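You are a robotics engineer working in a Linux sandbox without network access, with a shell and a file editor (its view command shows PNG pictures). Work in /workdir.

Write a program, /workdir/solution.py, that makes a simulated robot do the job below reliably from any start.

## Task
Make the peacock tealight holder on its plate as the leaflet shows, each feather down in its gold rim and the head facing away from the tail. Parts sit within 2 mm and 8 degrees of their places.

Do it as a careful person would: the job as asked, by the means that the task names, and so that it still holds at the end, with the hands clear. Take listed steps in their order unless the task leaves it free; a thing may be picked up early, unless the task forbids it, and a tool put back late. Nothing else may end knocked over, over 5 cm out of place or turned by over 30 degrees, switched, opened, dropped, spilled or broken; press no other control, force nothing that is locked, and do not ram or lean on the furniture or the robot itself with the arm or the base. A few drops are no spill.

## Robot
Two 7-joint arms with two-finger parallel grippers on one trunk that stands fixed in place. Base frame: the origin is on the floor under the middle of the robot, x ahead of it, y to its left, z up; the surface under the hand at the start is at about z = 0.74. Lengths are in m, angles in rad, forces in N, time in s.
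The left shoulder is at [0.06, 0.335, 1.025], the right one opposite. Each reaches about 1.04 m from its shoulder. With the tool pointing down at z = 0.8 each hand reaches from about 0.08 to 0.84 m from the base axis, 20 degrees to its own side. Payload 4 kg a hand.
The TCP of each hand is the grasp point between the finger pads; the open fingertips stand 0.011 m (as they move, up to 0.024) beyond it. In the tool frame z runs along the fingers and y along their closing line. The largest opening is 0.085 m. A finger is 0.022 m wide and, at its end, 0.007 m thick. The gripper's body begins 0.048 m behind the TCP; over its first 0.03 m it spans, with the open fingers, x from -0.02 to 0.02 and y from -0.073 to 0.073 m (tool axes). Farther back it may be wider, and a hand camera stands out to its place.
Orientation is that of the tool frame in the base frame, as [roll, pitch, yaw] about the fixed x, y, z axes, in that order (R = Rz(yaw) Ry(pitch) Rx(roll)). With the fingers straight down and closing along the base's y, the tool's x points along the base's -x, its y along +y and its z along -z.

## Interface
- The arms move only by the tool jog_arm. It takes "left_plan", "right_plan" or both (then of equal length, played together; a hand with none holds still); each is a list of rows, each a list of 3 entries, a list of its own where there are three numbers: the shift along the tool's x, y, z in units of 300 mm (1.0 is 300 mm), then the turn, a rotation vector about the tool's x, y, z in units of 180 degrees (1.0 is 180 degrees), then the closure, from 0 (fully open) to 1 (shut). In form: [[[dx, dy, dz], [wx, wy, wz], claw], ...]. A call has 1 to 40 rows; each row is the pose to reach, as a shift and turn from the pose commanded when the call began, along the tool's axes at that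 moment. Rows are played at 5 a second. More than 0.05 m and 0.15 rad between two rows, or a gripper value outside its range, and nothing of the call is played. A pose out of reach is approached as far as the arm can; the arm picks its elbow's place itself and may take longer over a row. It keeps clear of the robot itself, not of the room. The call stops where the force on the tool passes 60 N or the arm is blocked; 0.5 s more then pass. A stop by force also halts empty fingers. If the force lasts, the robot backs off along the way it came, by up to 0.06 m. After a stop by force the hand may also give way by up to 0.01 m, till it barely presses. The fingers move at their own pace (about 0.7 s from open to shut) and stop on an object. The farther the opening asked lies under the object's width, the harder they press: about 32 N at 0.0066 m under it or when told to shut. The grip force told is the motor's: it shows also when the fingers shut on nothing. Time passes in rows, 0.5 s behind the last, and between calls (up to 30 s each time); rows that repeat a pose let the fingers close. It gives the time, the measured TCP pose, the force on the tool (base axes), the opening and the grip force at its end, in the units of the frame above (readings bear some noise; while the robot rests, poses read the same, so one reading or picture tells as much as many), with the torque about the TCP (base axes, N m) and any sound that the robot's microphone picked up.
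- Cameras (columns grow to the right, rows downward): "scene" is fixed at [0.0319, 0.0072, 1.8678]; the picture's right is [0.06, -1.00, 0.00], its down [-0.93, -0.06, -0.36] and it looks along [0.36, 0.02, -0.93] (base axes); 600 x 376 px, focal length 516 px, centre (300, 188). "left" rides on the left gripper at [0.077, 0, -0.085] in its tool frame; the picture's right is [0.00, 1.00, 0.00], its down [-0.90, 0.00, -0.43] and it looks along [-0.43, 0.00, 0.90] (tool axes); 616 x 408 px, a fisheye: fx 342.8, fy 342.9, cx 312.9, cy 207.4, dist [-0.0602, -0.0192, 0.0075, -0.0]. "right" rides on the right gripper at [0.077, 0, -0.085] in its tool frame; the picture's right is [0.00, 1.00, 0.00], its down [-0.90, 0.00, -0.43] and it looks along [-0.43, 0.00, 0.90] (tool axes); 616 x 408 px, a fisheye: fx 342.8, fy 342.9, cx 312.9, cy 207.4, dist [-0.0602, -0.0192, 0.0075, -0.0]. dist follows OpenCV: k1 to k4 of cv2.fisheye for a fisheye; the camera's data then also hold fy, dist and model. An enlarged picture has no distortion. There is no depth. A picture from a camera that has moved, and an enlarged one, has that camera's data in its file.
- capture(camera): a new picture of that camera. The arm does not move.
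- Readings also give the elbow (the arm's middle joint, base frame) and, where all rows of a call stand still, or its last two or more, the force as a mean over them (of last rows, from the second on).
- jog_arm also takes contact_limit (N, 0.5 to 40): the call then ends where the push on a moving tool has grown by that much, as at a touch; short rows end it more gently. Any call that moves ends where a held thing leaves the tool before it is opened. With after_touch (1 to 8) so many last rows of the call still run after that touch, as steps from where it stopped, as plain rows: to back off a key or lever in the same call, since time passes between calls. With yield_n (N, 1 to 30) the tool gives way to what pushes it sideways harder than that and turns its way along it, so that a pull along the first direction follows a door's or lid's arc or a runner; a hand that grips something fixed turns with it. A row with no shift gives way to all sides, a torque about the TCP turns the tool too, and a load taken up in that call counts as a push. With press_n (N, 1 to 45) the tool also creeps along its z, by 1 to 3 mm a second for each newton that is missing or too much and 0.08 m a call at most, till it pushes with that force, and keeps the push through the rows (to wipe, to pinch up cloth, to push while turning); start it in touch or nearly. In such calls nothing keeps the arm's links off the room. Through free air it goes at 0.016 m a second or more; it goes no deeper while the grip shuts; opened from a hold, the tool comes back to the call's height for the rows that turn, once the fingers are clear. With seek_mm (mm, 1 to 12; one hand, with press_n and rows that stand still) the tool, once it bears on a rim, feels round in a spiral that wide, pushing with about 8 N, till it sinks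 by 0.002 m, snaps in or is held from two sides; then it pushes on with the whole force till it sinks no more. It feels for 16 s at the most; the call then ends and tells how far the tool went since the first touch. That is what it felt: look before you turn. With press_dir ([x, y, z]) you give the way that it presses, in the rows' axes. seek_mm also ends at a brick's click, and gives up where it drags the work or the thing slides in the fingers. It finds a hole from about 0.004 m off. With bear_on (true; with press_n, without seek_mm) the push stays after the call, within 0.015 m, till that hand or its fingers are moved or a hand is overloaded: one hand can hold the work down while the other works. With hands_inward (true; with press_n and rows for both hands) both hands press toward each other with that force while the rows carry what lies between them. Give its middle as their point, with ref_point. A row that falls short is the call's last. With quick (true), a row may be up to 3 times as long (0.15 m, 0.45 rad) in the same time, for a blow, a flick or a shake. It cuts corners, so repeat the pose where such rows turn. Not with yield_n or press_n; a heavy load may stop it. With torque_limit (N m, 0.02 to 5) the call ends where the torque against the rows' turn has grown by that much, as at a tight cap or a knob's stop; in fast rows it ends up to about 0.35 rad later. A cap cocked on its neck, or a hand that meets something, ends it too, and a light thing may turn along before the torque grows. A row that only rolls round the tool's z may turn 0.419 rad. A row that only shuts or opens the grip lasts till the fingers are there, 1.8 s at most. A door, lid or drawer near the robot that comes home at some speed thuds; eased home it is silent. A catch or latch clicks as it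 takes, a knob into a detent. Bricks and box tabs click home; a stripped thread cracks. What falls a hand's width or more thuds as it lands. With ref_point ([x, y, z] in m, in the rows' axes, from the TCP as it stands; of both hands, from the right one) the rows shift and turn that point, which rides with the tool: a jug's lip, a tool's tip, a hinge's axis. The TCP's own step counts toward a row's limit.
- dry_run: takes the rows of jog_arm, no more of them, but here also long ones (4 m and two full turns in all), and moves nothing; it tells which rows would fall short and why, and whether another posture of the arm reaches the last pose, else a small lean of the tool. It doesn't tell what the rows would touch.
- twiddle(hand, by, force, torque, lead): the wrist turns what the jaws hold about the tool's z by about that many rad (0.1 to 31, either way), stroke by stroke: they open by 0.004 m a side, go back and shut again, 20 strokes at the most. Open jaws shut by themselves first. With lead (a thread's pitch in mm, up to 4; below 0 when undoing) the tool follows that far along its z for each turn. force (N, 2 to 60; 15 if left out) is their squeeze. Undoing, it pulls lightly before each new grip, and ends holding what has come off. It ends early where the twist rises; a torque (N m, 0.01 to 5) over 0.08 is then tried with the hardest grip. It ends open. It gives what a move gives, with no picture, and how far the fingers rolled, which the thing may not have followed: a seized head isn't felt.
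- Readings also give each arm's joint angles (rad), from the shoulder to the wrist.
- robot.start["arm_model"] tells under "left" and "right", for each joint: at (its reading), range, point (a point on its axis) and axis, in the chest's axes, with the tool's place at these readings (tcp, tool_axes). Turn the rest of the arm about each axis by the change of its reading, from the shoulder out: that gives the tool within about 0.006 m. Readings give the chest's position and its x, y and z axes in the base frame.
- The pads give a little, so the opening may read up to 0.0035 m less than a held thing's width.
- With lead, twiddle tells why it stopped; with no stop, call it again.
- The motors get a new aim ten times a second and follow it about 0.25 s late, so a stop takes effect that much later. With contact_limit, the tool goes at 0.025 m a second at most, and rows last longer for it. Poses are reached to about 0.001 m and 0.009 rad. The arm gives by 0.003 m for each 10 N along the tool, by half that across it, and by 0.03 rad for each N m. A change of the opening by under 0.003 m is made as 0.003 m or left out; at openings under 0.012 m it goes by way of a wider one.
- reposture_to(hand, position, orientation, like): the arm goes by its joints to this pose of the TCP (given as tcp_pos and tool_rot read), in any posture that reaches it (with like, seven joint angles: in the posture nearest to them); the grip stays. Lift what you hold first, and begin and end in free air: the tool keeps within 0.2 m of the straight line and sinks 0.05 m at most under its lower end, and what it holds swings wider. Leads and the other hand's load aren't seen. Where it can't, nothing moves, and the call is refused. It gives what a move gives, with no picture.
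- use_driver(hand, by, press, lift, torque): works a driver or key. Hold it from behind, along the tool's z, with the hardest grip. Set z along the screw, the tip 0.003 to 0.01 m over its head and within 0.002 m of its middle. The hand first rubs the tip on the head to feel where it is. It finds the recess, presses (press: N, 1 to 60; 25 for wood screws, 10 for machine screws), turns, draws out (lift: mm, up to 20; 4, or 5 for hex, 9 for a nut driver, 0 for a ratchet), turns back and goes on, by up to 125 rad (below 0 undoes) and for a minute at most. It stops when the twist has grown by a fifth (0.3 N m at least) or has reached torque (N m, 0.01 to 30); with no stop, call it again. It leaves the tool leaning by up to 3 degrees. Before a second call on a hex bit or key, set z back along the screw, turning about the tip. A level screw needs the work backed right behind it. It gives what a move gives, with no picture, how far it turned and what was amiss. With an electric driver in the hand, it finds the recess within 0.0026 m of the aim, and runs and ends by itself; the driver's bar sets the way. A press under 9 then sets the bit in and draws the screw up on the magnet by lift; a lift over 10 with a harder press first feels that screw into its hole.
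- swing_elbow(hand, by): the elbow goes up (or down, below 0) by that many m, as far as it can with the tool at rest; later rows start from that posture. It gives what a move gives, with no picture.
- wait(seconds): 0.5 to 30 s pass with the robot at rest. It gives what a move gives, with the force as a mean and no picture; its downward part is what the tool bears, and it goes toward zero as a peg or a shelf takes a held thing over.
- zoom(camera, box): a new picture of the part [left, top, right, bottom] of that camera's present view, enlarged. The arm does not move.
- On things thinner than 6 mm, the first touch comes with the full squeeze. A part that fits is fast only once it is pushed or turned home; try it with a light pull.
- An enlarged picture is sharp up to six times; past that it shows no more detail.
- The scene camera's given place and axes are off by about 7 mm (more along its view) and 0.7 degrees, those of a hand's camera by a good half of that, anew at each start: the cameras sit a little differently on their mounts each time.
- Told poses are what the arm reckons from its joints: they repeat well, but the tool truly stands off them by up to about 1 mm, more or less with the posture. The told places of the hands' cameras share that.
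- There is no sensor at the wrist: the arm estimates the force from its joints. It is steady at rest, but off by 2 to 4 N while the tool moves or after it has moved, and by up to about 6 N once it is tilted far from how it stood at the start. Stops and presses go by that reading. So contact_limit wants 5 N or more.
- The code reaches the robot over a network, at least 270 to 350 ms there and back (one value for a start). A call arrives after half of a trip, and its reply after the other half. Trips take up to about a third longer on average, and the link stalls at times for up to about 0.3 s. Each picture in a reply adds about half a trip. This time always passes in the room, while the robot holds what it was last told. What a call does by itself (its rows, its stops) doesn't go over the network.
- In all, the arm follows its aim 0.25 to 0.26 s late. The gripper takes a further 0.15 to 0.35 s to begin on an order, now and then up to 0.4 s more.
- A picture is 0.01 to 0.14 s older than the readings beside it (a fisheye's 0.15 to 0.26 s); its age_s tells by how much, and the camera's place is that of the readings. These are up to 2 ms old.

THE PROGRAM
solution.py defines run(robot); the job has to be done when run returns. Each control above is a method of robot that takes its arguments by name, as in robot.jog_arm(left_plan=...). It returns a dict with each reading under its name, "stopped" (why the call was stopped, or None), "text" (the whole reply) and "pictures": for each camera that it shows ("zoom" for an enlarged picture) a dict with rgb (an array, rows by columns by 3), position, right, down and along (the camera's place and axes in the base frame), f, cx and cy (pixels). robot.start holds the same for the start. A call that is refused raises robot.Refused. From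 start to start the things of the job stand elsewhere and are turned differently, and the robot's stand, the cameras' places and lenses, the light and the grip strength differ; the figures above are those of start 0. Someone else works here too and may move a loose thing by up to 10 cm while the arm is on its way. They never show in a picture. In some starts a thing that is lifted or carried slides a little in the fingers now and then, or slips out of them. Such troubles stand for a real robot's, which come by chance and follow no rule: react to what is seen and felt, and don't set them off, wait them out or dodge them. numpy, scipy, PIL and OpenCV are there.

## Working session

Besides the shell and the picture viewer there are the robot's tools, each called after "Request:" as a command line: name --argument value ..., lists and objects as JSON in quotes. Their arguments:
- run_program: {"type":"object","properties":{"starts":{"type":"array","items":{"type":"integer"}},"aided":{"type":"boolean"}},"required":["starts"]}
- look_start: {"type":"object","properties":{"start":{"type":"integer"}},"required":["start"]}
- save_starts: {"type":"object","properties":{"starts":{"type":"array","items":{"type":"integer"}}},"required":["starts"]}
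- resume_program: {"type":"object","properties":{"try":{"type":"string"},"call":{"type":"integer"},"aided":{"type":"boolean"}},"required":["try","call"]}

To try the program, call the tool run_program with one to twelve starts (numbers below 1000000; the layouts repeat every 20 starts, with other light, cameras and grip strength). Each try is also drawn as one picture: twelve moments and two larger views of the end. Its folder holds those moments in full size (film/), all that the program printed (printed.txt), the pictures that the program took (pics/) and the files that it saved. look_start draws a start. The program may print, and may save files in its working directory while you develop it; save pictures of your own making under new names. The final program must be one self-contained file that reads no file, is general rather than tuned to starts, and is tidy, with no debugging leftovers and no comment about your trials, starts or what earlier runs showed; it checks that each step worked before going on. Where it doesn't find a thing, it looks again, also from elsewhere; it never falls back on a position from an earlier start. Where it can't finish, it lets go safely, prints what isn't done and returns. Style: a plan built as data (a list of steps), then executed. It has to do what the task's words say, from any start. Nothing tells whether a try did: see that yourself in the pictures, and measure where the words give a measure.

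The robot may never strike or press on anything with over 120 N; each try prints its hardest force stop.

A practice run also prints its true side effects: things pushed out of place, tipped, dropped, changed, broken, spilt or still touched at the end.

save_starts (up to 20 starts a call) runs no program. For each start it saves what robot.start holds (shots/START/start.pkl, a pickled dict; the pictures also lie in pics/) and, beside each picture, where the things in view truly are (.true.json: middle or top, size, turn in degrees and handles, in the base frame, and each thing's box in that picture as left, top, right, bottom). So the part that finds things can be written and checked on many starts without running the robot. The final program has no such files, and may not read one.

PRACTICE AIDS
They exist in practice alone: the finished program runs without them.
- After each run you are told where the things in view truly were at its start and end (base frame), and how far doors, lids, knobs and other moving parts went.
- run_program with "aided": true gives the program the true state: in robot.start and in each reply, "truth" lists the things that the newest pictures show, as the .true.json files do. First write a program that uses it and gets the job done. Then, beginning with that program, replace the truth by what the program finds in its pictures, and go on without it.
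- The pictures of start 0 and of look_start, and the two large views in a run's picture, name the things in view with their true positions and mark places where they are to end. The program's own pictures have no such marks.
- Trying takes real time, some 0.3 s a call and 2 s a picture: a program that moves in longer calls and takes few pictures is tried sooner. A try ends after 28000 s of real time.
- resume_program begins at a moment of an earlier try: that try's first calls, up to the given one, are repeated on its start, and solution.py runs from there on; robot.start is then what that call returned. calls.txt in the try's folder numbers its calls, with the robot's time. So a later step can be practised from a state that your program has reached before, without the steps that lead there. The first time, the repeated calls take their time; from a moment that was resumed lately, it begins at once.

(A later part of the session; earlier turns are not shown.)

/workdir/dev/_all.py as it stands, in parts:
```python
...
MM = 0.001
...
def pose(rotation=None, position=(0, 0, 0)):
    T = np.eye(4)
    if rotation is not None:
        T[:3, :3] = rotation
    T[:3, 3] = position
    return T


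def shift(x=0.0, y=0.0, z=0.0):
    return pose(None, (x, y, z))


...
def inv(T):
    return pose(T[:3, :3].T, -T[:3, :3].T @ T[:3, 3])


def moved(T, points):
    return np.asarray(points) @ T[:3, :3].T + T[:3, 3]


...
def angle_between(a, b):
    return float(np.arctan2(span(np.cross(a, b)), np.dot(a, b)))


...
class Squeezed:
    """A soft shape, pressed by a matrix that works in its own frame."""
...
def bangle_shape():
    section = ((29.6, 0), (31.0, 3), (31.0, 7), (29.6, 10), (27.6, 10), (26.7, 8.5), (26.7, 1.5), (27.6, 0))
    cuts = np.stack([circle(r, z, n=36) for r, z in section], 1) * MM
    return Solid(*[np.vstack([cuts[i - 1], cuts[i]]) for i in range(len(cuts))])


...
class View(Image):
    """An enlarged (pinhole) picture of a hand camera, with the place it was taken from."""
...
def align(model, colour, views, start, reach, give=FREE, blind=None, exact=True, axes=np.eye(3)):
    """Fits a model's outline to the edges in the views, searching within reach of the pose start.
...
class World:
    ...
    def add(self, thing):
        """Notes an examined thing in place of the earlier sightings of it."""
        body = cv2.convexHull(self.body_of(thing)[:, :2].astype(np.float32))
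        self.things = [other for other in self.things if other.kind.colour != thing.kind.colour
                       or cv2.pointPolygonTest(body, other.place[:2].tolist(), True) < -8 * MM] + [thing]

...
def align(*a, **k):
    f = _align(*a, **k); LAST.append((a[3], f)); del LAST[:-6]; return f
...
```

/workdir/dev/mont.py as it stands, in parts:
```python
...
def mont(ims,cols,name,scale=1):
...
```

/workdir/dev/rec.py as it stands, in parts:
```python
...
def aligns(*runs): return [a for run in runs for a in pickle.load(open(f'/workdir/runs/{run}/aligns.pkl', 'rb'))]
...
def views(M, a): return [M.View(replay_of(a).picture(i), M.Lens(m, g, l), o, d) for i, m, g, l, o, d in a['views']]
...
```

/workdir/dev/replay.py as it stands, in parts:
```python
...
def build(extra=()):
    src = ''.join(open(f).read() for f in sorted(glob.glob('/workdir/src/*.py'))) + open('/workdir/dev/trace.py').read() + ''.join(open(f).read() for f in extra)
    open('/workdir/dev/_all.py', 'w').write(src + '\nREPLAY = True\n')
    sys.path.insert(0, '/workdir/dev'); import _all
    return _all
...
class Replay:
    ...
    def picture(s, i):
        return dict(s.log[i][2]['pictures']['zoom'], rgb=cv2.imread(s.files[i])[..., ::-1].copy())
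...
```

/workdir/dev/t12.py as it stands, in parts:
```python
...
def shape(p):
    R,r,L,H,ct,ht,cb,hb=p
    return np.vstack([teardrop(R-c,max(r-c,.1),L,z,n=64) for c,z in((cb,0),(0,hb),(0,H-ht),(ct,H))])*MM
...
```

```bash
cd /workdir; ls runs | tr '\n' ' '; echo; grep -v "^      " runs/014_start0/trace.txt | grep "pred\|STOPPED\|inspect" | sed 's/  */ /g' | cut -c1-200
```

```text
002_start1 003_start0 004_start0 005_start0 006_start0 007_start21 007_start36 007_start42 007_start63 008_start0 009_start100 009_start111 009_start116 010_start1 011_start1 011_start5 012_start0 012_start1 012_start11 012_start5 013_start0 013_start1 013_start11 013_start5 014_start0 015_start1 015_start2 015_start4 016_start1 016_start2 016_start4 
[ 56 200] dia squeeze 2 pred [ 497.7 -361.4 745.6] true ([0.497, -0.361, 0.745], 0, [0.063, 0.063, 0.01]) open 59.2 1.3 F [-0.6 0.6 0.4]
[ 58 202] STOPPED jog_arm stopped in row 2 (right hand): the held thing left the tool; the commanded pose is now the measured one
[ 58 202] dia squeeze 6 pred [ 498. -361.5 745.4] true ([0.497, -0.361, 0.745], 0, [0.063, 0.063, 0.01]) open 57.1 3.3 F [ 1.2 0.6 -1.3]
[ 60 205] dia squeeze 12 pred [ 498.2 -361.4 746. ] true ([0.498, -0.361, 0.745], 0, [0.063, 0.063, 0.01]) open 50.3 11.5 F [0.3 1.1 2.1]
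[ 62 208] dia squeeze 22 pred [ 498.2 -361.5 746.7] true ([0.498, -0.361, 0.745], 0, [0.063, 0.063, 0.01]) open 44.5 15.9 F [-0.3 0.3 3. ]
[ 64 210] dia squeeze 9 pred [ 498.1 -361.5 745.7] true ([0.498, -0.361, 0.746], 0, [0.063, 0.063, 0.01]) open 54.1 3.0 F [ 0. 0.6 -1.4]
[ 66 212] lifted pred [ 497.6 -361.2 775.6] true ([0.497, -0.361, 0.775], 0, [0.063, 0.063, 0.01]) open 54.1 3.6 F [-0.9 0.4 -0.6]
[ 69 218] lined pred [395.2 24.8 801. ] true ([0.395, 0.025, 0.801], 0, [0.063, 0.063, 0.01]) open 54.1 3.2 F [ 0.9 0.9 -0.7]
[ 71 219] lined pred [395.1 24.5 801.5] true ([0.395, 0.025, 0.801], 0, [0.063, 0.063, 0.01]) open 54.1 3.5 F [ 0.9 0.9 -0.8]
[ 73 221] down 0.003 pred [395.1 24.7 798.9] true ([0.395, 0.025, 0.799], 0, [0.063, 0.063, 0.01]) open 54.1 None F [ 0. 1.9 -0.5]
[ 75 223] down 0.003 pred [395.4 24.9 797.6] true ([0.395, 0.026, 0.798], 0, [0.063, 0.063, 0.01]) open 54.4 None F [0.1 0.2 4.1]
[ 77 229] down 0.027 pred [395.5 24.7 770.5] true ([0.395, 0.025, 0.798], 0, [0.063, 0.063, 0.01]) open 54.1 None F [-0.3 0.2 4.1]
[ 79 233] let go pred [395.2 24.3 763.4] true ([0.395, 0.025, 0.768], 0, [0.063, 0.063, 0.01]) open 67.7 0.1 F [-1.4 0.4 -0.5]
[ 85 240] inspect purple bangle number 1 on the post: True [ 0. -0.1 0. 0. 0. 0.5] 0.81 0.84 0.81 0.44 0.44 0.77 TRUE purple silk [0.1 0.8 4.6] yaw-141 tilt0 
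[ 96 259] wall squeeze 1 pred [ 373.7 -188.1 756.8] true ([0.373, -0.187, 0.756], 0, [0.063, 0.063, 0.01]) open 6.1000000000000005 0.7 F [-0.3 0.6 0.1]
[ 98 261] wall squeeze 4.2 pred [ 374. -188.2 757.1] true ([0.373, -0.186, 0.756], 0, [0.063, 0.063, 0.01]) open 4.8 16.3 F [-0.4 0.5 0. ]
[ 100 264] wall squeeze 1.2 pred [ 374. -188.2 757. ] true ([0.373, -0.187, 0.756], 0, [0.063, 0.063, 0.01]) open 5.1000000000000005 1.8 F [-0.4 0.6 -0.1]
[ 102 266] wall squeeze 8 pred [ 374. -188.2 757. ] true ([0.373, -0.186, 0.756], 1, [0.063, 0.063, 0.01]) open 4.1000000000000005 28.0 F [-0.4 0.6 0. ]
[ 104 268] lifted pred [ 373.4 -187.8 787.1] true ([0.372, -0.185, 0.786], 1, [0.063, 0.063, 0.01]) open 4.1000000000000005 27.8 F [ 0. 0. -1.]
[ 107 272] lined pred [396. 24.1 801.7] true ([0.395, 0.027, 0.801], 1, [0.063, 0.063, 0.01]) open 4.1000000000000005 28.7 F [-1.6 1.2 -1.3]
[ 109 274] lined pred [395.4 24.6 801.4] true ([0.395, 0.027, 0.801], 1, [0.063, 0.063, 0.01]) open 4.1000000000000005 27.5 F [-1.6 1.2 -1.3]
[ 111 276] down 0.003 pred [396. 24.8 799. ] true ([0.395, 0.027, 0.799], 1, [0.063, 0.063, 0.01]) open 4.1000000000000005 None F [-0.7 1. 1.2]
[ 113 278] down 0.0035 pred [395.4 24.8 795. ] true ([0.394, 0.027, 0.797], 7, [0.063, 0.063, 0.01]) open 4.1000000000000005 None F [1.4 0.7 1.8]
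[ 115 281] let go pred [395.1 24.7 763.4] true ([0.395, 0.025, 0.768], 0, [0.063, 0.063, 0.01]) open 12.9 0.0 F [ 0.8 1.3 -1.7]
[ 120 288] inspect gold bangle number 2 on the post: False 0.73 0.73 0.74 0.57 0.56 0.21 TRUE purple silk [-0.1 0.9 -5.4] yaw-141 tilt0 
[ 134 323] dia squeeze 4 pred [ 252.8 -162.6 756.4] true ([0.254, -0.163, 0.756], 0, [0.063, 0.063, 0.01]) open 58.1 1.3 F [ 0.2 -1.1 -1.2]
[ 136 325] lifted pred [ 252.5 -163.1 786.2] true ([0.254, -0.163, 0.786], 0, [0.063, 0.063, 0.01]) open 58.1 1.7 F [-0.4 -0.2 -2.2]
```

View /workdir/start0/pics/000_scene.png

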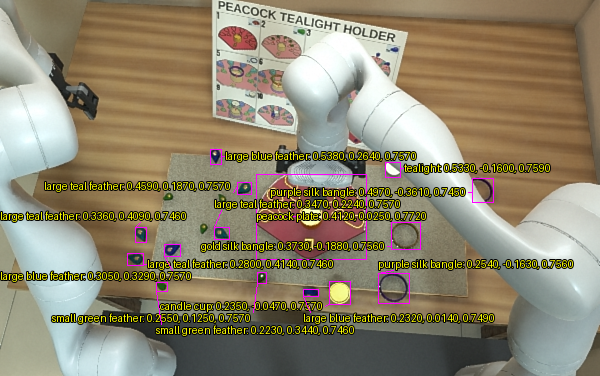

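```bash
cd /workdir; for r in 016_start1 016_start2; do echo == $r; grep -v "^      " runs/$r/trace.txt | awk '/bangle/{f=1} f' | sed 's/  */ /g' | cut -c1-190 | head -48; done
```

```text
== 016_start1
[ 411 770] examine right purple bangle [ 241.6 -161.4 757.9] s0.80 n7 -> purple bangle [ 241.3 -162.8 750.5 2.4 -17. -6.1] s0.89 n1 mid [ 239.9 -162.9 755.2] TRUE purple silk [ 242. -163. 75
[ 411 770] choose_grasp left w62 gap4.0 lean0 cost-1.5 [ 0. 0. 20.4 -180. 0. -135. ] tool [ 235.3 -163. 769.9 -169.4 13.6 -139.5] 
[ 421 793] measure_load s0.54 d[ 0.5 -0.9] yaw0.0 mid [ 0.9 -0.9 15.6] TRUE purple silk [-2. -0. 18.7] yaw296 tilt18 
[ 422 795] pick opening 54.0 F 3.4 load [ 0.3 0.3 20.6 -180. 0. -135. ] 
[ 425 800] measure_load s0.57 d[ 0.4 -0.7] yaw0.0 mid [ 0.8 -0.7 15.6] TRUE purple silk [-2. -0.3 18.4] yaw298 tilt2 
[ 426 802] line_up TROUBLE the purple bangle has moved in the fingers
[ 426 802] insert TROUBLE the purple bangle has moved in the fingers
[ 426 802] attempt TROUBLE the purple bangle has moved in the fingers
[ 431 812] lay_down purple bangle [397.5 28. 752.2 -0.1 -0.2 -11.7] s0.80 n2 
[ 437 821] examine left purple bangle [ 446.7 -253.4 769.9] s0.80 n1 -> None 
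[ 442 830] examine left purple bangle [397.5 28. 752.2 -0.1 -0.2 -11.7] s0.80 n3 -> purple bangle [399.4 29.3 750.9 0. 0. -5. ] s0.64 n1 mid [399.4 29.3 755.4] TRUE purple silk [399. 29. 756
[ 442 830] choose_grasp left w62 gap4.0 lean0 cost-1.8 [ 0. 0. 21.4 180. 0. -75. ] tool [ 399.4 29.3 772.3 -180. 0. -80. ] 
[ 449 843] measure_load s0.73 d[0.7 0.1] yaw-0.0 mid [ 0.7 0.1 16.1] TRUE purple silk [-0.4 0. 16.7] yaw229 tilt0 
[ 450 845] pick opening 54.0 F 3.3 load [ -0.1 0.7 21.1 -180. 0. -75. ] 
[ 453 849] measure_load s0.75 d[-0. -0.] yaw-0.0 mid [ 0.7 0.1 16.1] TRUE purple silk [-0.7 0.7 16.8] yaw229 tilt0 
[ 453 849] track_plate True s0.84/153 d[ 1.6 0.2 -0. -0. 0. -0.1] 
[ 455 851] measure_load s0.75 d[-0. 0.] yaw-0.0 mid [ 0.7 0.1 16.1] TRUE purple silk [-0.4 0.1 16.9] yaw229 tilt0 
[ 455 851] track_plate True s0.79/192 d[-0.3 -0.3 -0. -0. 0. -0. ] 
[ 455 851] line_up True off [ 0.2 0. 2.9 0. -0.1 -3.9] aim-tcp [-0.3 -0.2 0.4] 
[ 457 853] measure_load s0.77 d[-0.1 -0.1] yaw0.0 mid [ 0.6 -0. 16.1] TRUE purple silk [-0.2 0.2 17.2] yaw229 tilt0 
[ 457 853] insert True off [ 0.3 0.3 1.2 0. -0.1 -3.9] force [-0.4 -1.2 1.3] 
[ 464 862] track_plate True s0.92/460 d[ 0.1 0. -0. 0. 0. 0.1] 
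[ 464 862] inspect purple bangle number 1 on the post: False 0.82 0.82 0.82 0.83 0.67 0.68 TRUE purple silk [ 0.8 1.1 25.1] yaw149 tilt18 
[ 464 862] attempt TROUBLE it does not sit right
[ 469 868] examine left purple bangle [ 395.4 -174.9 783.6 -9.5 14.1 1.2] s0.83 n1 -> purple bangle [ 395. -174.8 783.5 -10.4 13.8 -4.5] s0.59 n1 mid [ 396.2 -174. 788.3] TRUE purple silk [ 
[ 469 868] choose_grasp left w62 gap4.0 lean0 cost-2.1 [ 0. 0. 18.4 180. 0. -60. ] tool [ 399.6 -171.8 801. 162.9 -1.9 -63. ] 
[ 477 882] measure_load s0.43 d[0. 0.2] yaw-0.0 mid [-0.3 0.2 13.2] TRUE purple silk [-0.9 0.3 14.2] yaw209 tilt17 
[ 478 884] pick opening 60.4 F 17.4 load [ 0.2 -0.3 18.2 180. 0. -60. ] 
[ 480 886] measure_load s0.42 d[0.1 0.3] yaw0.0 mid [-0.3 0.3 13.2] TRUE purple silk [-1. 0.5 14.6] yaw210 tilt2 
[ 481 888] line_up TROUBLE the purple bangle has moved in the fingers
[ 481 888] insert TROUBLE the purple bangle has moved in the fingers
[ 481 888] attempt TROUBLE the purple bangle has moved in the fingers
[ 486 899] lay_down purple bangle [397.7 27.6 754. -0.1 0. -0.3] s0.80 n2 
[ 492 905] examine left purple bangle [397.7 27.6 754. -0.1 0. -0.3] s0.80 n2 -> purple bangle [398.8 25.8 763. -18.1 -17.7 2.6] s0.67 n1 mid [397.3 27.3 767.5] TRUE purple silk [397. 28. 76
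[ 499 919] examine left large teal feather [416.5 0.2 757.9] s0.80 n1 -> large teal feather [ 414.8 8.1 764.9 -105.3 -41.2 -107.8] s0.48 n1 mid [418.6 1.3 767.5] TRUE large teal f [417. 3. 7
[ 499 919] choose_grasp right w62 gap4.0 lean0 cost-1.9 [ 0. 0. 18.4 -180. 0. 150. ] tool [ 393.3 31.3 779.6 -173.4 24.3 151.2] 
[ 509 941] measure_load s0.67 d[-0.4 -0.1] yaw0.0 mid [-0.6 -0.1 13.9] TRUE purple silk [-1.9 0.4 14.7] yaw-1 tilt26 
[ 510 943] pick opening 54.4 F 3.4 load [ -0.5 0.4 18.9 180. -0. 150. ] 
[ 513 948] measure_load s0.59 d[-0.1 -0.2] yaw-0.0 mid [-0.7 -0.3 13.9] TRUE purple silk [-2.3 0.6 13.6] yaw-1 tilt2 
[ 514 950] line_up TROUBLE the purple bangle has moved in the fingers
[ 514 950] insert TROUBLE the purple bangle has moved in the fingers
[ 514 950] attempt TROUBLE the purple bangle has moved in the fingers
[ 519 960] lay_down purple bangle [336.7 28.8 751.6 -0.1 -0.1 3.9] s0.80 n2 
[ 525 966] examine right purple bangle [336.7 28.8 751.6 -0.1 -0.1 3.9] s0.80 n2 -> purple bangle [336.8 29. 750.9 -0. -0. 4.1] s0.76 n1 mid [336.8 29. 756.5] TRUE purple silk [338. 29. 756.
[ 530 972] examine right gold bangle [413.6 4. 757.9] s0.80 n1 -> None 
[ 530 972] choose_grasp right w62 gap4.0 lean0 cost-1.8 [ 0. 0. 21.4 -180. 0. 165. ] tool [ 336.8 29. 772.3 -180. 0. 169.1] 
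[ 537 985] measure_load s0.74 d[ 1.1 -0.1] yaw0.0 mid [ 0.9 -0.1 16.2] TRUE purple silk [-1.1 0.2 16.9] yaw-15 tilt0 
[ 538 987] pick opening 53.6 F 2.9 load [ 1. -0.1 21.2 -180. -0. 165. ] 
== 016_start2
[ 439 837] examine left purple bangle [ 352.9 -206.7 757.7] s0.80 n9 -> purple bangle [ 353.7 -208.6 750.7 0. -0. 4.3] s0.87 n1 mid [ 353.7 -208.6 755. ] TRUE purple silk [ 354. -208. 756.] 
[ 439 837] choose_grasp left w62 gap4.0 lean0 cost-1.8 [ 0. 0. 21.4 -180. 0. -120. ] tool [ 353.7 -208.6 772. 180. 0. -115.7] 
[ 446 849] measure_load s0.54 d[1.2 0.5] yaw-0.0 mid [ 1.1 0.5 16.3] TRUE purple silk [-1.3 0.1 17. ] yaw203 tilt0 
[ 447 851] pick opening 54.5 F 2.9 load [ -0.1 -0.1 21.3 -180. 0. -120. ] 
[ 449 853] measure_load s0.57 d[1.2 0.4] yaw-0.0 mid [ 1. 0.4 16.3] TRUE purple silk [-1. 0.2 16.9] yaw203 tilt0 
[ 450 855] line_up TROUBLE the purple bangle has moved in the fingers
[ 450 855] insert TROUBLE the purple bangle has moved in the fingers
[ 450 855] attempt TROUBLE the purple bangle has moved in the fingers
[ 455 865] lay_down purple bangle [496.7 178. 751.7 -0.1 0.2 5.5] s0.80 n2 
[ 461 871] examine left purple bangle [496.7 178. 751.7 -0.1 0.2 5.5] s0.80 n2 -> purple bangle [496.6 178.4 750.7 0. -0. 5.1] s0.73 n1 mid [496.6 178.4 755.4] TRUE purple silk [497. 179. 75
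[ 461 871] choose_grasp left w62 gap4.0 lean0 cost-1.8 [ 0. 0. 21.4 -180. 0. -120. ] tool [ 496.6 178.4 772. -180. 0. -114.9] 
[ 468 883] measure_load s0.63 d[1.1 0.4] yaw-0.0 mid [ 1.1 0.4 16.3] TRUE purple silk [-0.9 0. 16.8] yaw203 tilt0 
[ 469 885] pick opening 54.0 F 3.5 load [ 0.9 0.8 21.3 -180. 0. -120. ] 
[ 472 888] measure_load s0.61 d[-0. -0.1] yaw-0.0 mid [ 1.1 0.3 16.3] TRUE purple silk [-1.2 -0.1 16.8] yaw203 tilt0 
[ 472 888] track_plate True s0.88/194 d[-0.4 0.3 -0. -0. 0. 0. ] 
[ 474 890] measure_load s0.64 d[ 0.1 -0.7] yaw0.0 mid [ 1.2 -0.3 16.3] TRUE purple silk [-0.7 -0.4 17. ] yaw203 tilt0 
[ 474 890] track_plate True s0.79/157 d[ 0.2 0.2 -0. -0. 0. -0. ] 
[ 476 892] measure_load s0.64 d[ 0. -0.7] yaw0.0 mid [ 1.2 -0.3 16.3] TRUE purple silk [-0.6 -0.2 17.3] yaw203 tilt0 
[ 476 892] track_plate True s0.76/161 d[ 0. -0.1 -0. 0. -0. -0. ] 
[ 476 892] line_up True off [-0.3 -0.2 3.5 0. 0. 5.5] aim-tcp [ 0.2 0. -0.5] 
[ 478 894] measure_load s0.62 d[-0. -0.7] yaw0.0 mid [ 1.1 -0.3 16.3] TRUE purple silk [-0.7 -0.4 17.2] yaw203 tilt0 
[ 478 894] insert True off [-0.5 -0.1 1.4 0. 0. 5.5] force [-1.3 -0.8 4.2] 
[ 485 903] track_plate True s0.94/429 d[ 0.1 -0.5 -0. -0. 0. 0.1] 
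[ 485 903] inspect purple bangle number 1 on the post: False 0.86 0.87 0.85 0.86 0.43 0.44 TRUE purple silk [-0.7 1.9 25.4] yaw87 tilt18 
[ 485 903] attempt TROUBLE it does not sit right
[ 490 909] examine left purple bangle [494.5 -25.8 783.3 -14.8 -12.5 0.6] s0.87 n1 -> purple bangle [494.2 -25.6 782.4 -12.1 -12. -0.5] s0.59 n1 mid [493.2 -24.6 787.2] TRUE purple silk [494
[ 490 909] choose_grasp left w62 gap4.0 lean0 cost-2.1 [ 0. 0. 18.4 -180. 0. -105. ] tool [ 490.5 -21.8 800. -165.2 -8.3 -107.9] 
[ 498 925] measure_load s0.54 d[0.6 0.2] yaw0.0 mid [ 0.3 0.2 13.2] TRUE purple silk [-1. -0.4 12.7] yaw195 tilt18 
[ 499 927] pick opening 58.8 F 14.4 load [ -0.1 -0.3 18.2 -180. 0. -105. ] 
[ 501 930] measure_load s0.59 d[ 0.6 -0.1] yaw-0.0 mid [ 0.4 -0.1 13.2] TRUE purple silk [-1.2 0.3 12.3] yaw196 tilt1 
[ 502 932] line_up TROUBLE the purple bangle has moved in the fingers
[ 502 932] insert TROUBLE the purple bangle has moved in the fingers
[ 502 932] attempt TROUBLE the purple bangle has moved in the fingers
[ 504 936] STOPPED jog_arm stopped in row 4 (left hand): the force on the tool changed by as much as was asked; the commanded pose now lies on the row's line, as far along as the tool got
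[ 505 938] STOPPED jog_arm stopped in row 8 (left hand): the force on the tool changed by as much as was asked; the commanded pose now lies on the row's line, as far along as the tool got
[ 507 941] lay_down purple bangle [496.6 177.8 767.4 -0. -0.1 -3.2] s0.80 n2 
[ 513 947] examine left purple bangle [496.6 177.8 767.4 -0. -0.1 -3.2] s0.80 n2 -> purple bangle [498.9 179.6 764. -17.3 -14.6 -6.7] s0.73 n1 mid [497.9 181.3 768.6] TRUE purple silk [499. 
[ 518 952] examine left small green feather [523.7 132.4 757.7] s0.80 n1 -> small green feather [ 525.4 136.7 761.5 -0.8 -0.2 -108.7] s0.93 n1 mid [524.3 133.2 767.4] TRUE large teal f [512.
[ 523 959] examine left large teal feather [507.4 179.7 757.7] s0.80 n2 -> large teal feather [505.5 177.4 776.1 119.9 37.5 71.7] s0.50 n1 mid [511.2 178.3 770.3] TRUE large teal f [512. 172
[ 528 964] examine left large blue feather [560.2 158.7 757.7] s0.80 n3 -> large blue feather [ 562.5 161.7 762.5 -7.8 2.7 -120.3] s0.74 n1 mid [560.2 156.2 768.1] TRUE large blue f [561. 15
[ 528 964] choose_grasp left w62 gap4.0 lean0 cost-1.9 [ 0. 0. 18.4 180. 0. -30. ] tool [495.1 185.6 781. 172.4 -21.3 -37.5] 
[ 536 979] measure_load s0.41 d[1. 0.3] yaw0.0 mid [ 1.1 0.3 12.9] TRUE purple silk [ 0.3 -1. 12.7] yaw121 tilt25 
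[ 537 981] pick opening 54.8 F 2.7 load [ -0.1 0. 17.9 180. 0. -30. ] 
[ 540 987] measure_load s0.37 d[0.3 0.1] yaw0.0 mid [ 0.4 0.1 12.9] TRUE purple silk [ 0.8 -0.2 12.8] yaw126 tilt6 
[ 541 989] line_up TROUBLE the purple bangle has moved in the fingers
[ 541 989] insert TROUBLE the purple bangle has moved in the fingers
[ 541 989] attempt TROUBLE the purple bangle has moved in the fingers
[ 547 1000] lay_down purple bangle [426.5 178. 752.7 0.1 -0. -8.6] s0.80 n2 
```

```bash
cd /workdir; cat dev/replay.py dev/mont.py; ls runs/014_start0/pics | head -5; ls runs/014_start0/pics | wc -l; sed -n 100,116p runs/014_start0/calls.txt | cut -c1-120; grep -il "w[4-7] gap" runs/*/trace.txt
```

```text
"""replay(run, stop): runs the present program on a recorded try's replies."""
import sys, glob, os, pickle, cv2, numpy as np
def build(extra=()):
    src = ''.join(open(f).read() for f in sorted(glob.glob('/workdir/src/*.py'))) + open('/workdir/dev/trace.py').read() + ''.join(open(f).read() for f in extra)
    open('/workdir/dev/_all.py', 'w').write(src + '\nREPLAY = True\n')
    sys.path.insert(0, '/workdir/dev'); import _all
    return _all
class End(BaseException): pass
class Replay:
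    class Refused(Exception): pass
    def __init__(s, run, stop=10**9):
        D = pickle.load(open(f'/workdir/runs/{run}/log.pkl', 'rb')); s.start, s.log, s.i, s.stop = D['start'], D['log'], 0, stop
        files = sorted(glob.glob(f'/workdir/runs/{run}/pics/*_zoom.png'), key=lambda f: int(os.path.basename(f).split('_')[0]))
        s.files = dict(zip([i for i, l in enumerate(s.log) if l[0] == 'zoom'], files))
    def picture(s, i):
        return dict(s.log[i][2]['pictures']['zoom'], rgb=cv2.imread(s.files[i])[..., ::-1].copy())
    def __getattr__(s, name):
        def call(**k):
            if s.i >= min(s.stop, len(s.log)): raise End('end')
            n, kk, r = s.log[s.i]
            if n != name: raise End(f'diverged at {s.i}: {name} for {n}')
            if isinstance(r, str): s.i += 1; raise s.Refused(r)
            if n == 'zoom': r = dict(r, pictures={'zoom': s.picture(s.i)})
            s.i += 1
            return r
        return call
import numpy as np, cv2, pickle, sys
from PIL import Image
def mont(ims,cols,name,scale=1):
    h=max(i.shape[0] for i in ims); w=max(i.shape[1] for i in ims)
    rows=(len(ims)+cols-1)//cols
    M=np.zeros((rows*h,cols*w,3),np.uint8)
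    for k,i in enumerate(ims):
        M[k//cols*h:k//cols*h+i.shape[0],k%cols*w:k%cols*w+i.shape[1]]=i
    if scale!=1: M=cv2.resize(M,None,fx=scale,fy=scale,interpolation=cv2.INTER_AREA if scale<1 else cv2.INTER_CUBIC)
    Image.fromarray(M).save('/workdir/pics/'+name)
000_left.json
000_left.png
000_right.json
000_right.png
000_scene.json
114
100 263.7 s jog_arm
101 264.0 s zoom
102 266.0 s jog_arm
103 266.4 s zoom
104 268.0 s jog_arm
105 270.3 s reposture_to
106 270.7 s zoom
107 272.5 s jog_arm
108 272.8 s zoom
109 274.3 s jog_arm
110 275.7 s jog_arm
111 276.0 s zoom
112 277.6 s jog_arm
113 278.0 s zoom
114 279.8 s jog_arm
115 281.2 s jog_arm
116 282.8 s reposture_to
runs/013_start0/trace.txt
runs/013_start1/trace.txt
runs/013_start11/trace.txt
runs/013_start5/trace.txt
runs/014_start0/trace.txt
```

```bash
cd /workdir/dev; cat > r1.py <<'E'
from rec import *
from mont import mont
R=Replay('014_start0')
ims=[]
for i in (96,102,107,112):
    p=R.picture(i); print(i,p['rgb'].shape,p['f']); 
    im=p['rgb']; im=np.clip(255*(im/255.)**(1/1.3),0,255).astype(np.uint8); ims.append(cv2.resize(im,(700,int(700*im.shape[0]/im.shape[1])),interpolation=cv2.INTER_CUBIC))
mont(ims,2,'m.png')
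E
python r1.py
```

```text
96 (616, 616, 3) 521.7
102 (616, 616, 3) 523.5
107 (616, 616, 3) 520.1
112 (616, 616, 3) 520.1
```

View /workdir/pics/m.png

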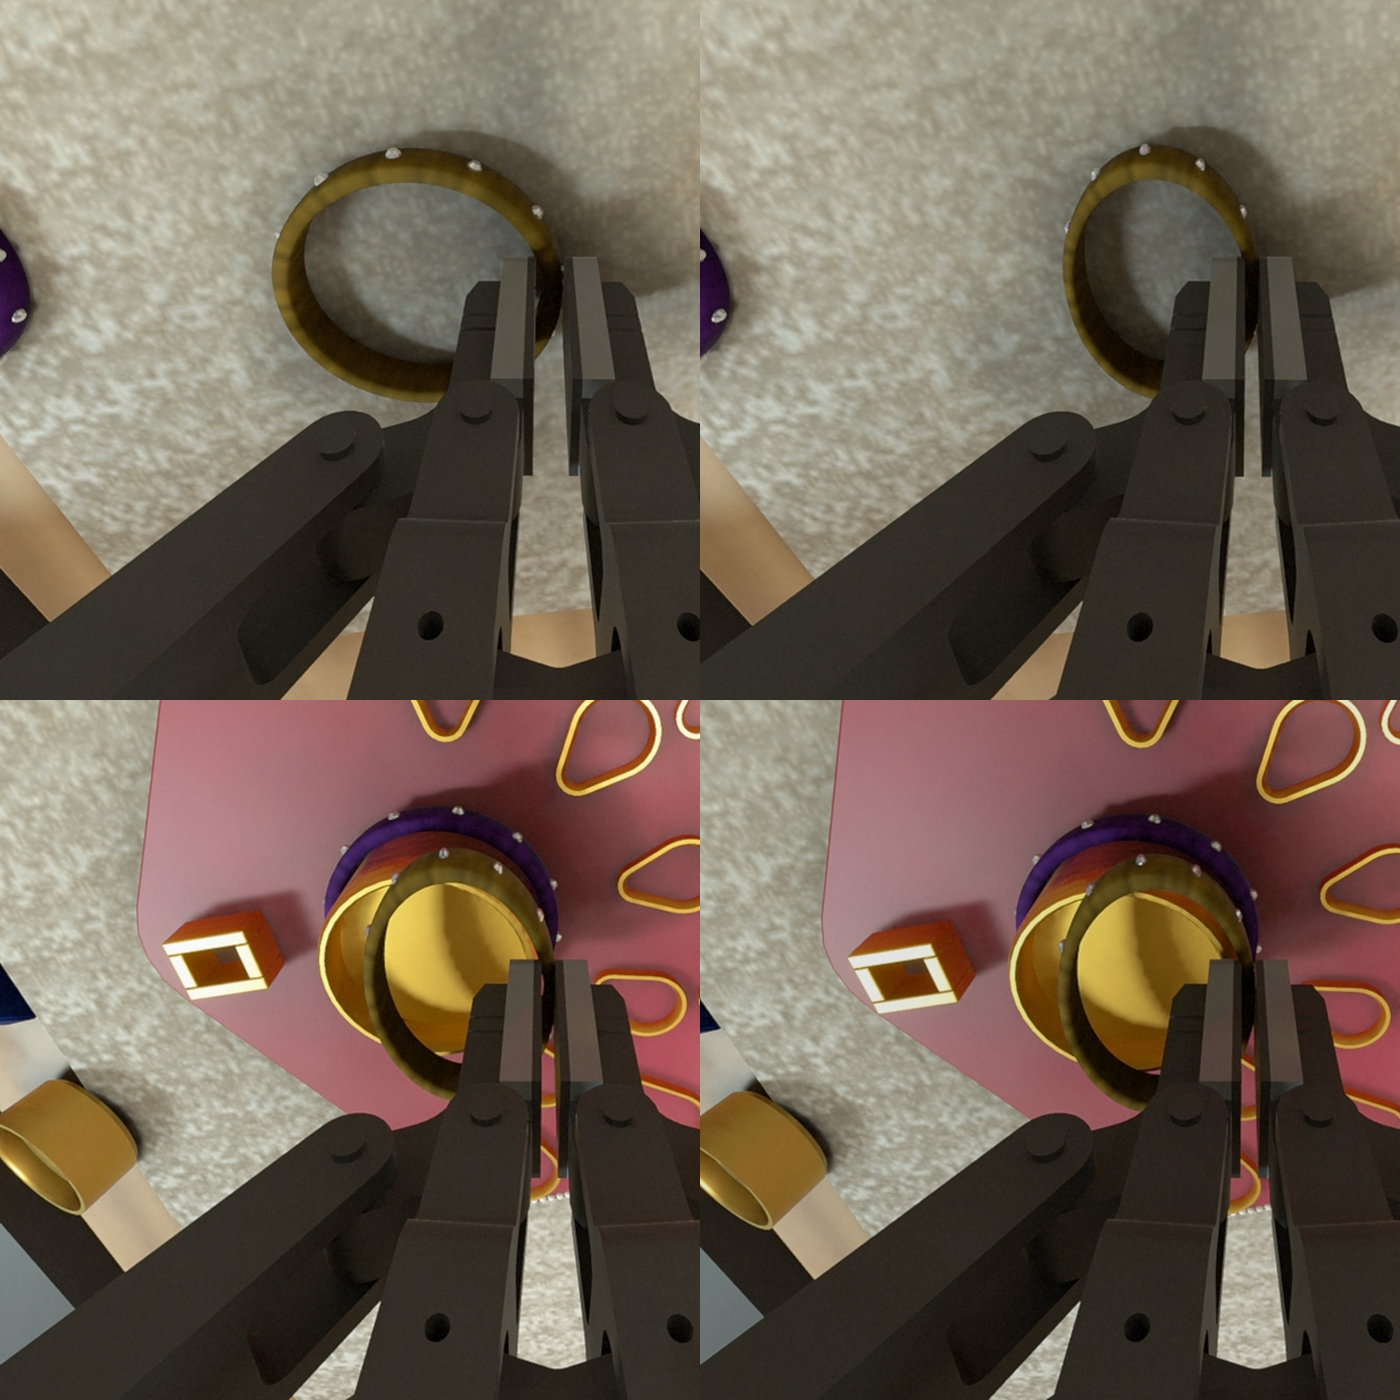

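```bash
cd /workdir/dev; cat > r2.py <<'E'
from rec import *
from mont import mont
M=build(); MM=1e-3
A=[a for a in aligns('015_start1','015_start2','015_start4','016_start1','016_start2') if a['kind'] and 'bangle' in a['kind'] and 'measure_load' in a['who'] and a['colour']=='any']
seen=set(); B=[]
for a in A:
    key=(a['run'],a['call'])
    if key in seen: continue
    seen.add(key); B.append(a)
print(len(B))
for a in B:
    v=views(M,a)[0]; T=M.inv(v.tool)@a['pose']
    print(a['run'],a['call'],a['kind'][:4],a['who'][1],'%.2f'%a['support'],'open %.1f'%(v.opening*1e3),(M.moved(T,[0,0,.005])*1e3).round(1),'tilt %.1f'%(M.angle_between(a['pose'][:3,2],M.UP)/M.DEG), 'z %.1f'%(a['pose'][2,3]*1e3))
E
python r2.py
```

```text
57
016_start1 421 purp pick 0.54 open 54.4 [ 0.9 -0.9 15.6] tilt 17.2 z 751.7
016_start1 425 purp watch_load 0.57 open 54.4 [ 0.8 -0.7 15.6] tilt 0.2 z 817.8
016_start1 449 purp pick 0.73 open 54.0 [ 0.7  0.1 16.1] tilt 0.1 z 751.6
016_start1 453 purp watch_load 0.75 open 54.0 [ 0.7  0.1 16.1] tilt 0.1 z 817.6
016_start1 455 purp watch_load 0.75 open 54.0 [ 0.7  0.1 16.1] tilt 0.1 z 795.7
016_start1 457 purp watch_load 0.77 open 54.0 [ 0.6 -0.  16.1] tilt 0.1 z 794.1
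016_start1 477 purp pick 0.40 open 61.6 [-0.1  0.1 13.2] tilt 17.3 z 785.2
016_start1 480 purp watch_load 0.42 open 59.6 [-0.3  0.3 13.2] tilt 0.2 z 817.5
016_start1 509 purp pick 0.67 open 54.8 [-0.6 -0.1 13.9] tilt 25.0 z 763.8
016_start1 513 purp watch_load 0.59 open 54.4 [-0.7 -0.3 13.9] tilt 0.1 z 817.7
016_start1 537 purp pick 0.74 open 54.0 [ 0.9 -0.1 16.2] tilt 0.3 z 751.7
016_start1 541 purp watch_load 0.74 open 53.6 [ 1.  -0.1 16.2] tilt 0.3 z 817.9
016_start1 547 purp watch_load 0.75 open 53.6 [ 1.  -0.1 16.2] tilt 0.1 z 818.0
016_start1 549 purp watch_load 0.75 open 53.6 [ 1.  -0.1 16.2] tilt 0.1 z 796.0
016_start1 551 purp watch_load 0.75 open 54.0 [ 0.9 -0.2 16.2] tilt 0.1 z 794.1
016_start1 571 purp pick 0.65 open 60.4 [ 0.7 -0.2 13.3] tilt 21.5 z 786.3
016_start1 574 purp watch_load 0.14 open 59.2 [ 2.  -0.6 13.3] tilt 0.4 z 818.6
016_start1 597 purp pick 0.62 open 54.4 [-0.  -0.2 15.6] tilt 13.4 z 746.7
016_start1 601 purp watch_load 0.58 open 54.4 [-0.1 -0.2 15.6] tilt 0.2 z 818.3
016_start1 620 purp pick 0.65 open 54.4 [ 0.7 -0.1 16.3] tilt 0.2 z 751.5
016_start1 624 purp watch_load 0.57 open 54.4 [ 0.7 -0.1 16.3] tilt 0.2 z 817.8
016_start1 643 purp pick 0.70 open 54.4 [ 0.1 -0.2 16.4] tilt 0.2 z 751.2
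016_start1 647 purp watch_load 0.66 open 54.4 [ 0.1 -0.2 16.4] tilt 0.2 z 817.6
016_start1 653 purp watch_load 0.61 open 54.4 [ 0.1 -0.2 16.4] tilt 0.1 z 818.1
016_start1 655 purp watch_load 0.47 open 54.8 [-2.2  0.5 16.4] tilt 0.3 z 797.7
016_start2 446 purp pick 0.54 open 54.8 [ 1.1  0.5 16.3] tilt 0.3 z 751.7
016_start2 449 purp watch_load 0.57 open 54.5 [ 1.   0.4 16.3] tilt 0.3 z 817.6
016_start2 468 purp pick 0.63 open 54.5 [ 1.1  0.4 16.3] tilt 0.1 z 751.5
016_start2 472 purp watch_load 0.61 open 54.0 [ 1.1  0.3 16.3] tilt 0.1 z 817.6
016_start2 474 purp watch_load 0.64 open 54.0 [ 1.2 -0.3 16.3] tilt 0.1 z 795.8
016_start2 476 purp watch_load 0.64 open 54.0 [ 1.2 -0.3 16.3] tilt 0.1 z 796.1
016_start2 478 purp watch_load 0.62 open 54.5 [ 1.1 -0.3 16.3] tilt 0.1 z 794.0
016_start2 498 purp pick 0.54 open 59.6 [ 0.3  0.2 13.2] tilt 16.7 z 783.8
016_start2 501 purp watch_load 0.59 open 58.4 [ 0.4 -0.1 13.2] tilt 0.1 z 817.2
016_start2 536 purp pick 0.41 open 55.2 [ 1.1  0.3 12.9] tilt 22.6 z 765.7
016_start2 540 purp watch_load 0.37 open 54.8 [ 0.4  0.1 12.9] tilt 0.3 z 817.9
016_start2 560 purp pick 0.85 open 54.0 [ 0.6 -0.1 16.2] tilt 0.2 z 751.4
016_start2 565 purp watch_load 0.80 open 54.0 [ 0.6 -0.1 16.2] tilt 0.2 z 817.7
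016_start2 571 purp watch_load 0.83 open 54.0 [ 0.6 -0.1 16.2] tilt 0.1 z 817.9
016_start2 573 purp watch_load 0.84 open 54.0 [ 0.6 -0.1 16.2] tilt 0.1 z 795.4
016_start2 575 purp watch_load 0.82 open 54.0 [ 0.6 -0.1 16.2] tilt 0.0 z 793.4
016_start2 595 purp pick 0.56 open 60.0 [ 0.5 -0.2 13.1] tilt 14.6 z 784.7
016_start2 598 purp watch_load 0.36 open 54.0 [ 0.4 -0.1 13.1] tilt 0.2 z 817.8
016_start2 617 purp pick 0.54 open 54.8 [ 1.   0.5 16.8] tilt 0.1 z 751.3
016_start2 621 purp watch_load 0.56 open 54.8 [ 0.9  0.5 16.8] tilt 0.2 z 817.0
016_start2 640 purp pick 0.88 open 54.5 [ 1.1 -0.  16.3] tilt 0.1 z 751.4
016_start2 644 purp watch_load 0.81 open 54.5 [ 1.1 -0.1 16.3] tilt 0.1 z 817.2
016_start2 646 purp watch_load 0.83 open 54.5 [ 1.  -0.1 16.3] tilt 0.1 z 796.4
016_start2 648 purp watch_load 0.81 open 54.5 [ 1.  -0.1 16.3] tilt 0.1 z 795.4
016_start2 650 purp watch_load 0.74 open 54.8 [ 0.9 -0.1 16.3] tilt 0.3 z 793.6
016_start2 670 purp pick 0.64 open 60.8 [ 0.4 -0.1 13.2] tilt 18.4 z 784.9
016_start2 673 purp watch_load 0.54 open 60.4 [ 0.4 -0.3 13.2] tilt 0.2 z 817.3
016_start2 737 purp pick 0.52 open 54.8 [ 0.8 -0.1 16.1] tilt 0.3 z 751.3
016_start2 740 purp watch_load 0.62 open 54.8 [ 0.9  0.1 16.1] tilt 0.0 z 817.6
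016_start2 746 purp watch_load 0.58 open 54.8 [ 1.  -0.1 16.1] tilt 0.2 z 817.3
016_start2 765 purp pick 0.60 open 55.2 [ 0.9  0.2 16. ] tilt 0.1 z 751.4
016_start2 768 purp watch_load 0.58 open 54.8 [ 0.9  0.1 16. ] tilt 0.1 z 817.7
```

```bash
cd /workdir/dev; cat > r3.py <<'E'
from rec import *
from mont import mont
import itertools
M=build(); MM=1e-3
A=[a for a in aligns('016_start1','016_start2') if a['kind'] and 'bangle' in a['kind'] and 'measure_load' in a['who'] and a['colour']=='any']
want={('016_start1',c) for c in (449,537,620,643)}|{('016_start2',c) for c in (446,468,560,617,640,737,765)}
B={ (a['run'],a['call']):a for a in A if (a['run'],a['call']) in want}
S=[(a,views(M,a)[0]) for a in B.values()]
def fit(a,v,shape,sx,sy,sz,dz=0):
    T=M.inv(v.tool)@a['pose']; mid=M.moved(T,[0,0,.005])
    T0=M.pose(np.diag([1,-1,-1.]),mid+(0,0,.005+dz))
    mat=M.shift(z=.005)@np.diag([sx,sy*v.opening/.062,sz,1])@M.shift(z=-.005)
    f=M.align(M.Squeezed(shape,mat),'any',[v],v.tool@T0,1.2*MM,(0.003,0.001,1e-5,1e-4,1e-4,1e-4),M.View.gripper)
    return f.support, M.moved(M.inv(v.tool)@f.pose,[0,0,.005])*1e3, f, mat
if __name__=='__main__':
  sh=M.bangle_shape()
  for sx,sy,sz in itertools.product((1,1.02,1.04),(0.97,0.985,1),(1,1.1)):
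    r=[fit(a,v,sh,sx,sy,sz) for a,v in S]
    print(sx,sy,sz,'%.2f'%np.mean([q[0] for q in r]),np.mean([q[1] for q in r],0).round(2).tolist(),np.std([q[1] for q in r],0).round(2).tolist())
E
python r3.py
```

```text
1 0.97 1 0.70 [0.93, -0.11, 16.27] [0.15, 0.3, 0.2]
1 0.97 1.1 0.72 [0.8, 0.09, 16.27] [0.15, 0.27, 0.2]
1 0.985 1 0.73 [0.87, -0.13, 16.27] [0.17, 0.13, 0.2]
1 0.985 1.1 0.76 [0.78, -0.02, 16.27] [0.13, 0.16, 0.2]
1 1 1 0.67 [0.82, 0.08, 16.27] [0.29, 0.25, 0.2]
1 1 1.1 0.71 [0.77, 0.08, 16.27] [0.16, 0.26, 0.2]
1.02 0.97 1 0.58 [0.53, -0.1, 16.27] [0.21, 0.17, 0.2]
1.02 0.97 1.1 0.59 [0.38, -0.03, 16.27] [0.21, 0.14, 0.2]
1.02 0.985 1 0.59 [0.45, -0.13, 16.27] [0.32, 0.11, 0.2]
1.02 0.985 1.1 0.59 [0.35, -0.13, 16.27] [0.31, 0.12, 0.2]
1.02 1 1 0.52 [0.38, -0.01, 16.27] [0.37, 0.29, 0.2]
1.02 1 1.1 0.55 [0.3, -0.11, 16.27] [0.43, 0.14, 0.2]
1.04 0.97 1 0.48 [-0.05, -0.06, 16.27] [0.26, 0.08, 0.2]
1.04 0.97 1.1 0.49 [-0.13, -0.07, 16.27] [0.31, 0.1, 0.2]
1.04 0.985 1 0.50 [-0.02, -0.13, 16.27] [0.64, 0.12, 0.2]
1.04 0.985 1.1 0.51 [-0.11, -0.15, 16.27] [0.6, 0.08, 0.2]
1.04 1 1 0.48 [-0.14, -0.08, 16.27] [0.73, 0.14, 0.2]
1.04 1 1.1 0.50 [-0.16, -0.14, 16.27] [0.76, 0.13, 0.2]
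```

```bash
cd /workdir/dev; cat > r4.py <<'E'
from rec import *
from mont import mont
R=Replay('014_start0')
idx=[i for i in R.files if 55<=i<=65]; print(idx)
ims=[]
for i in idx:
    p=R.picture(i); im=p['rgb']; im=np.clip(255*(im/255.)**(1/1.6),0,255).astype(np.uint8)
    print(i,p['f'],p['cx'],p['cy'],p['position'],p['along'])
    im=cv2.resize(im[110:430,120:500],None,fx=1.8,fy=1.8,interpolation=cv2.INTER_CUBIC)
    for y in range(0,im.shape[0],50): im[y,::4]=(255,0,0)
    ims.append(im)
mont([ims[0],ims[4],ims[2],ims[3]],2,'m.png')
E
python r4.py
```

```text
[56, 58, 60, 62, 64]
56 533.2 296.1 165.2 [ 0.4934 -0.2848  0.8471] [ 0.024  -0.4295 -0.9028]
58 531.1 297.4 166.8 [ 0.4936 -0.2848  0.8468] [ 0.0255 -0.4296 -0.9027]
60 531.1 297.4 166.8 [ 0.4937 -0.2848  0.8478] [ 0.0259 -0.4297 -0.9026]
62 531.1 297.4 166.8 [ 0.4936 -0.2848  0.8483] [ 0.0267 -0.4296 -0.9026]
64 533.2 296.1 166.2 [ 0.4937 -0.2848  0.8473] [ 0.0269 -0.4297 -0.9026]
```

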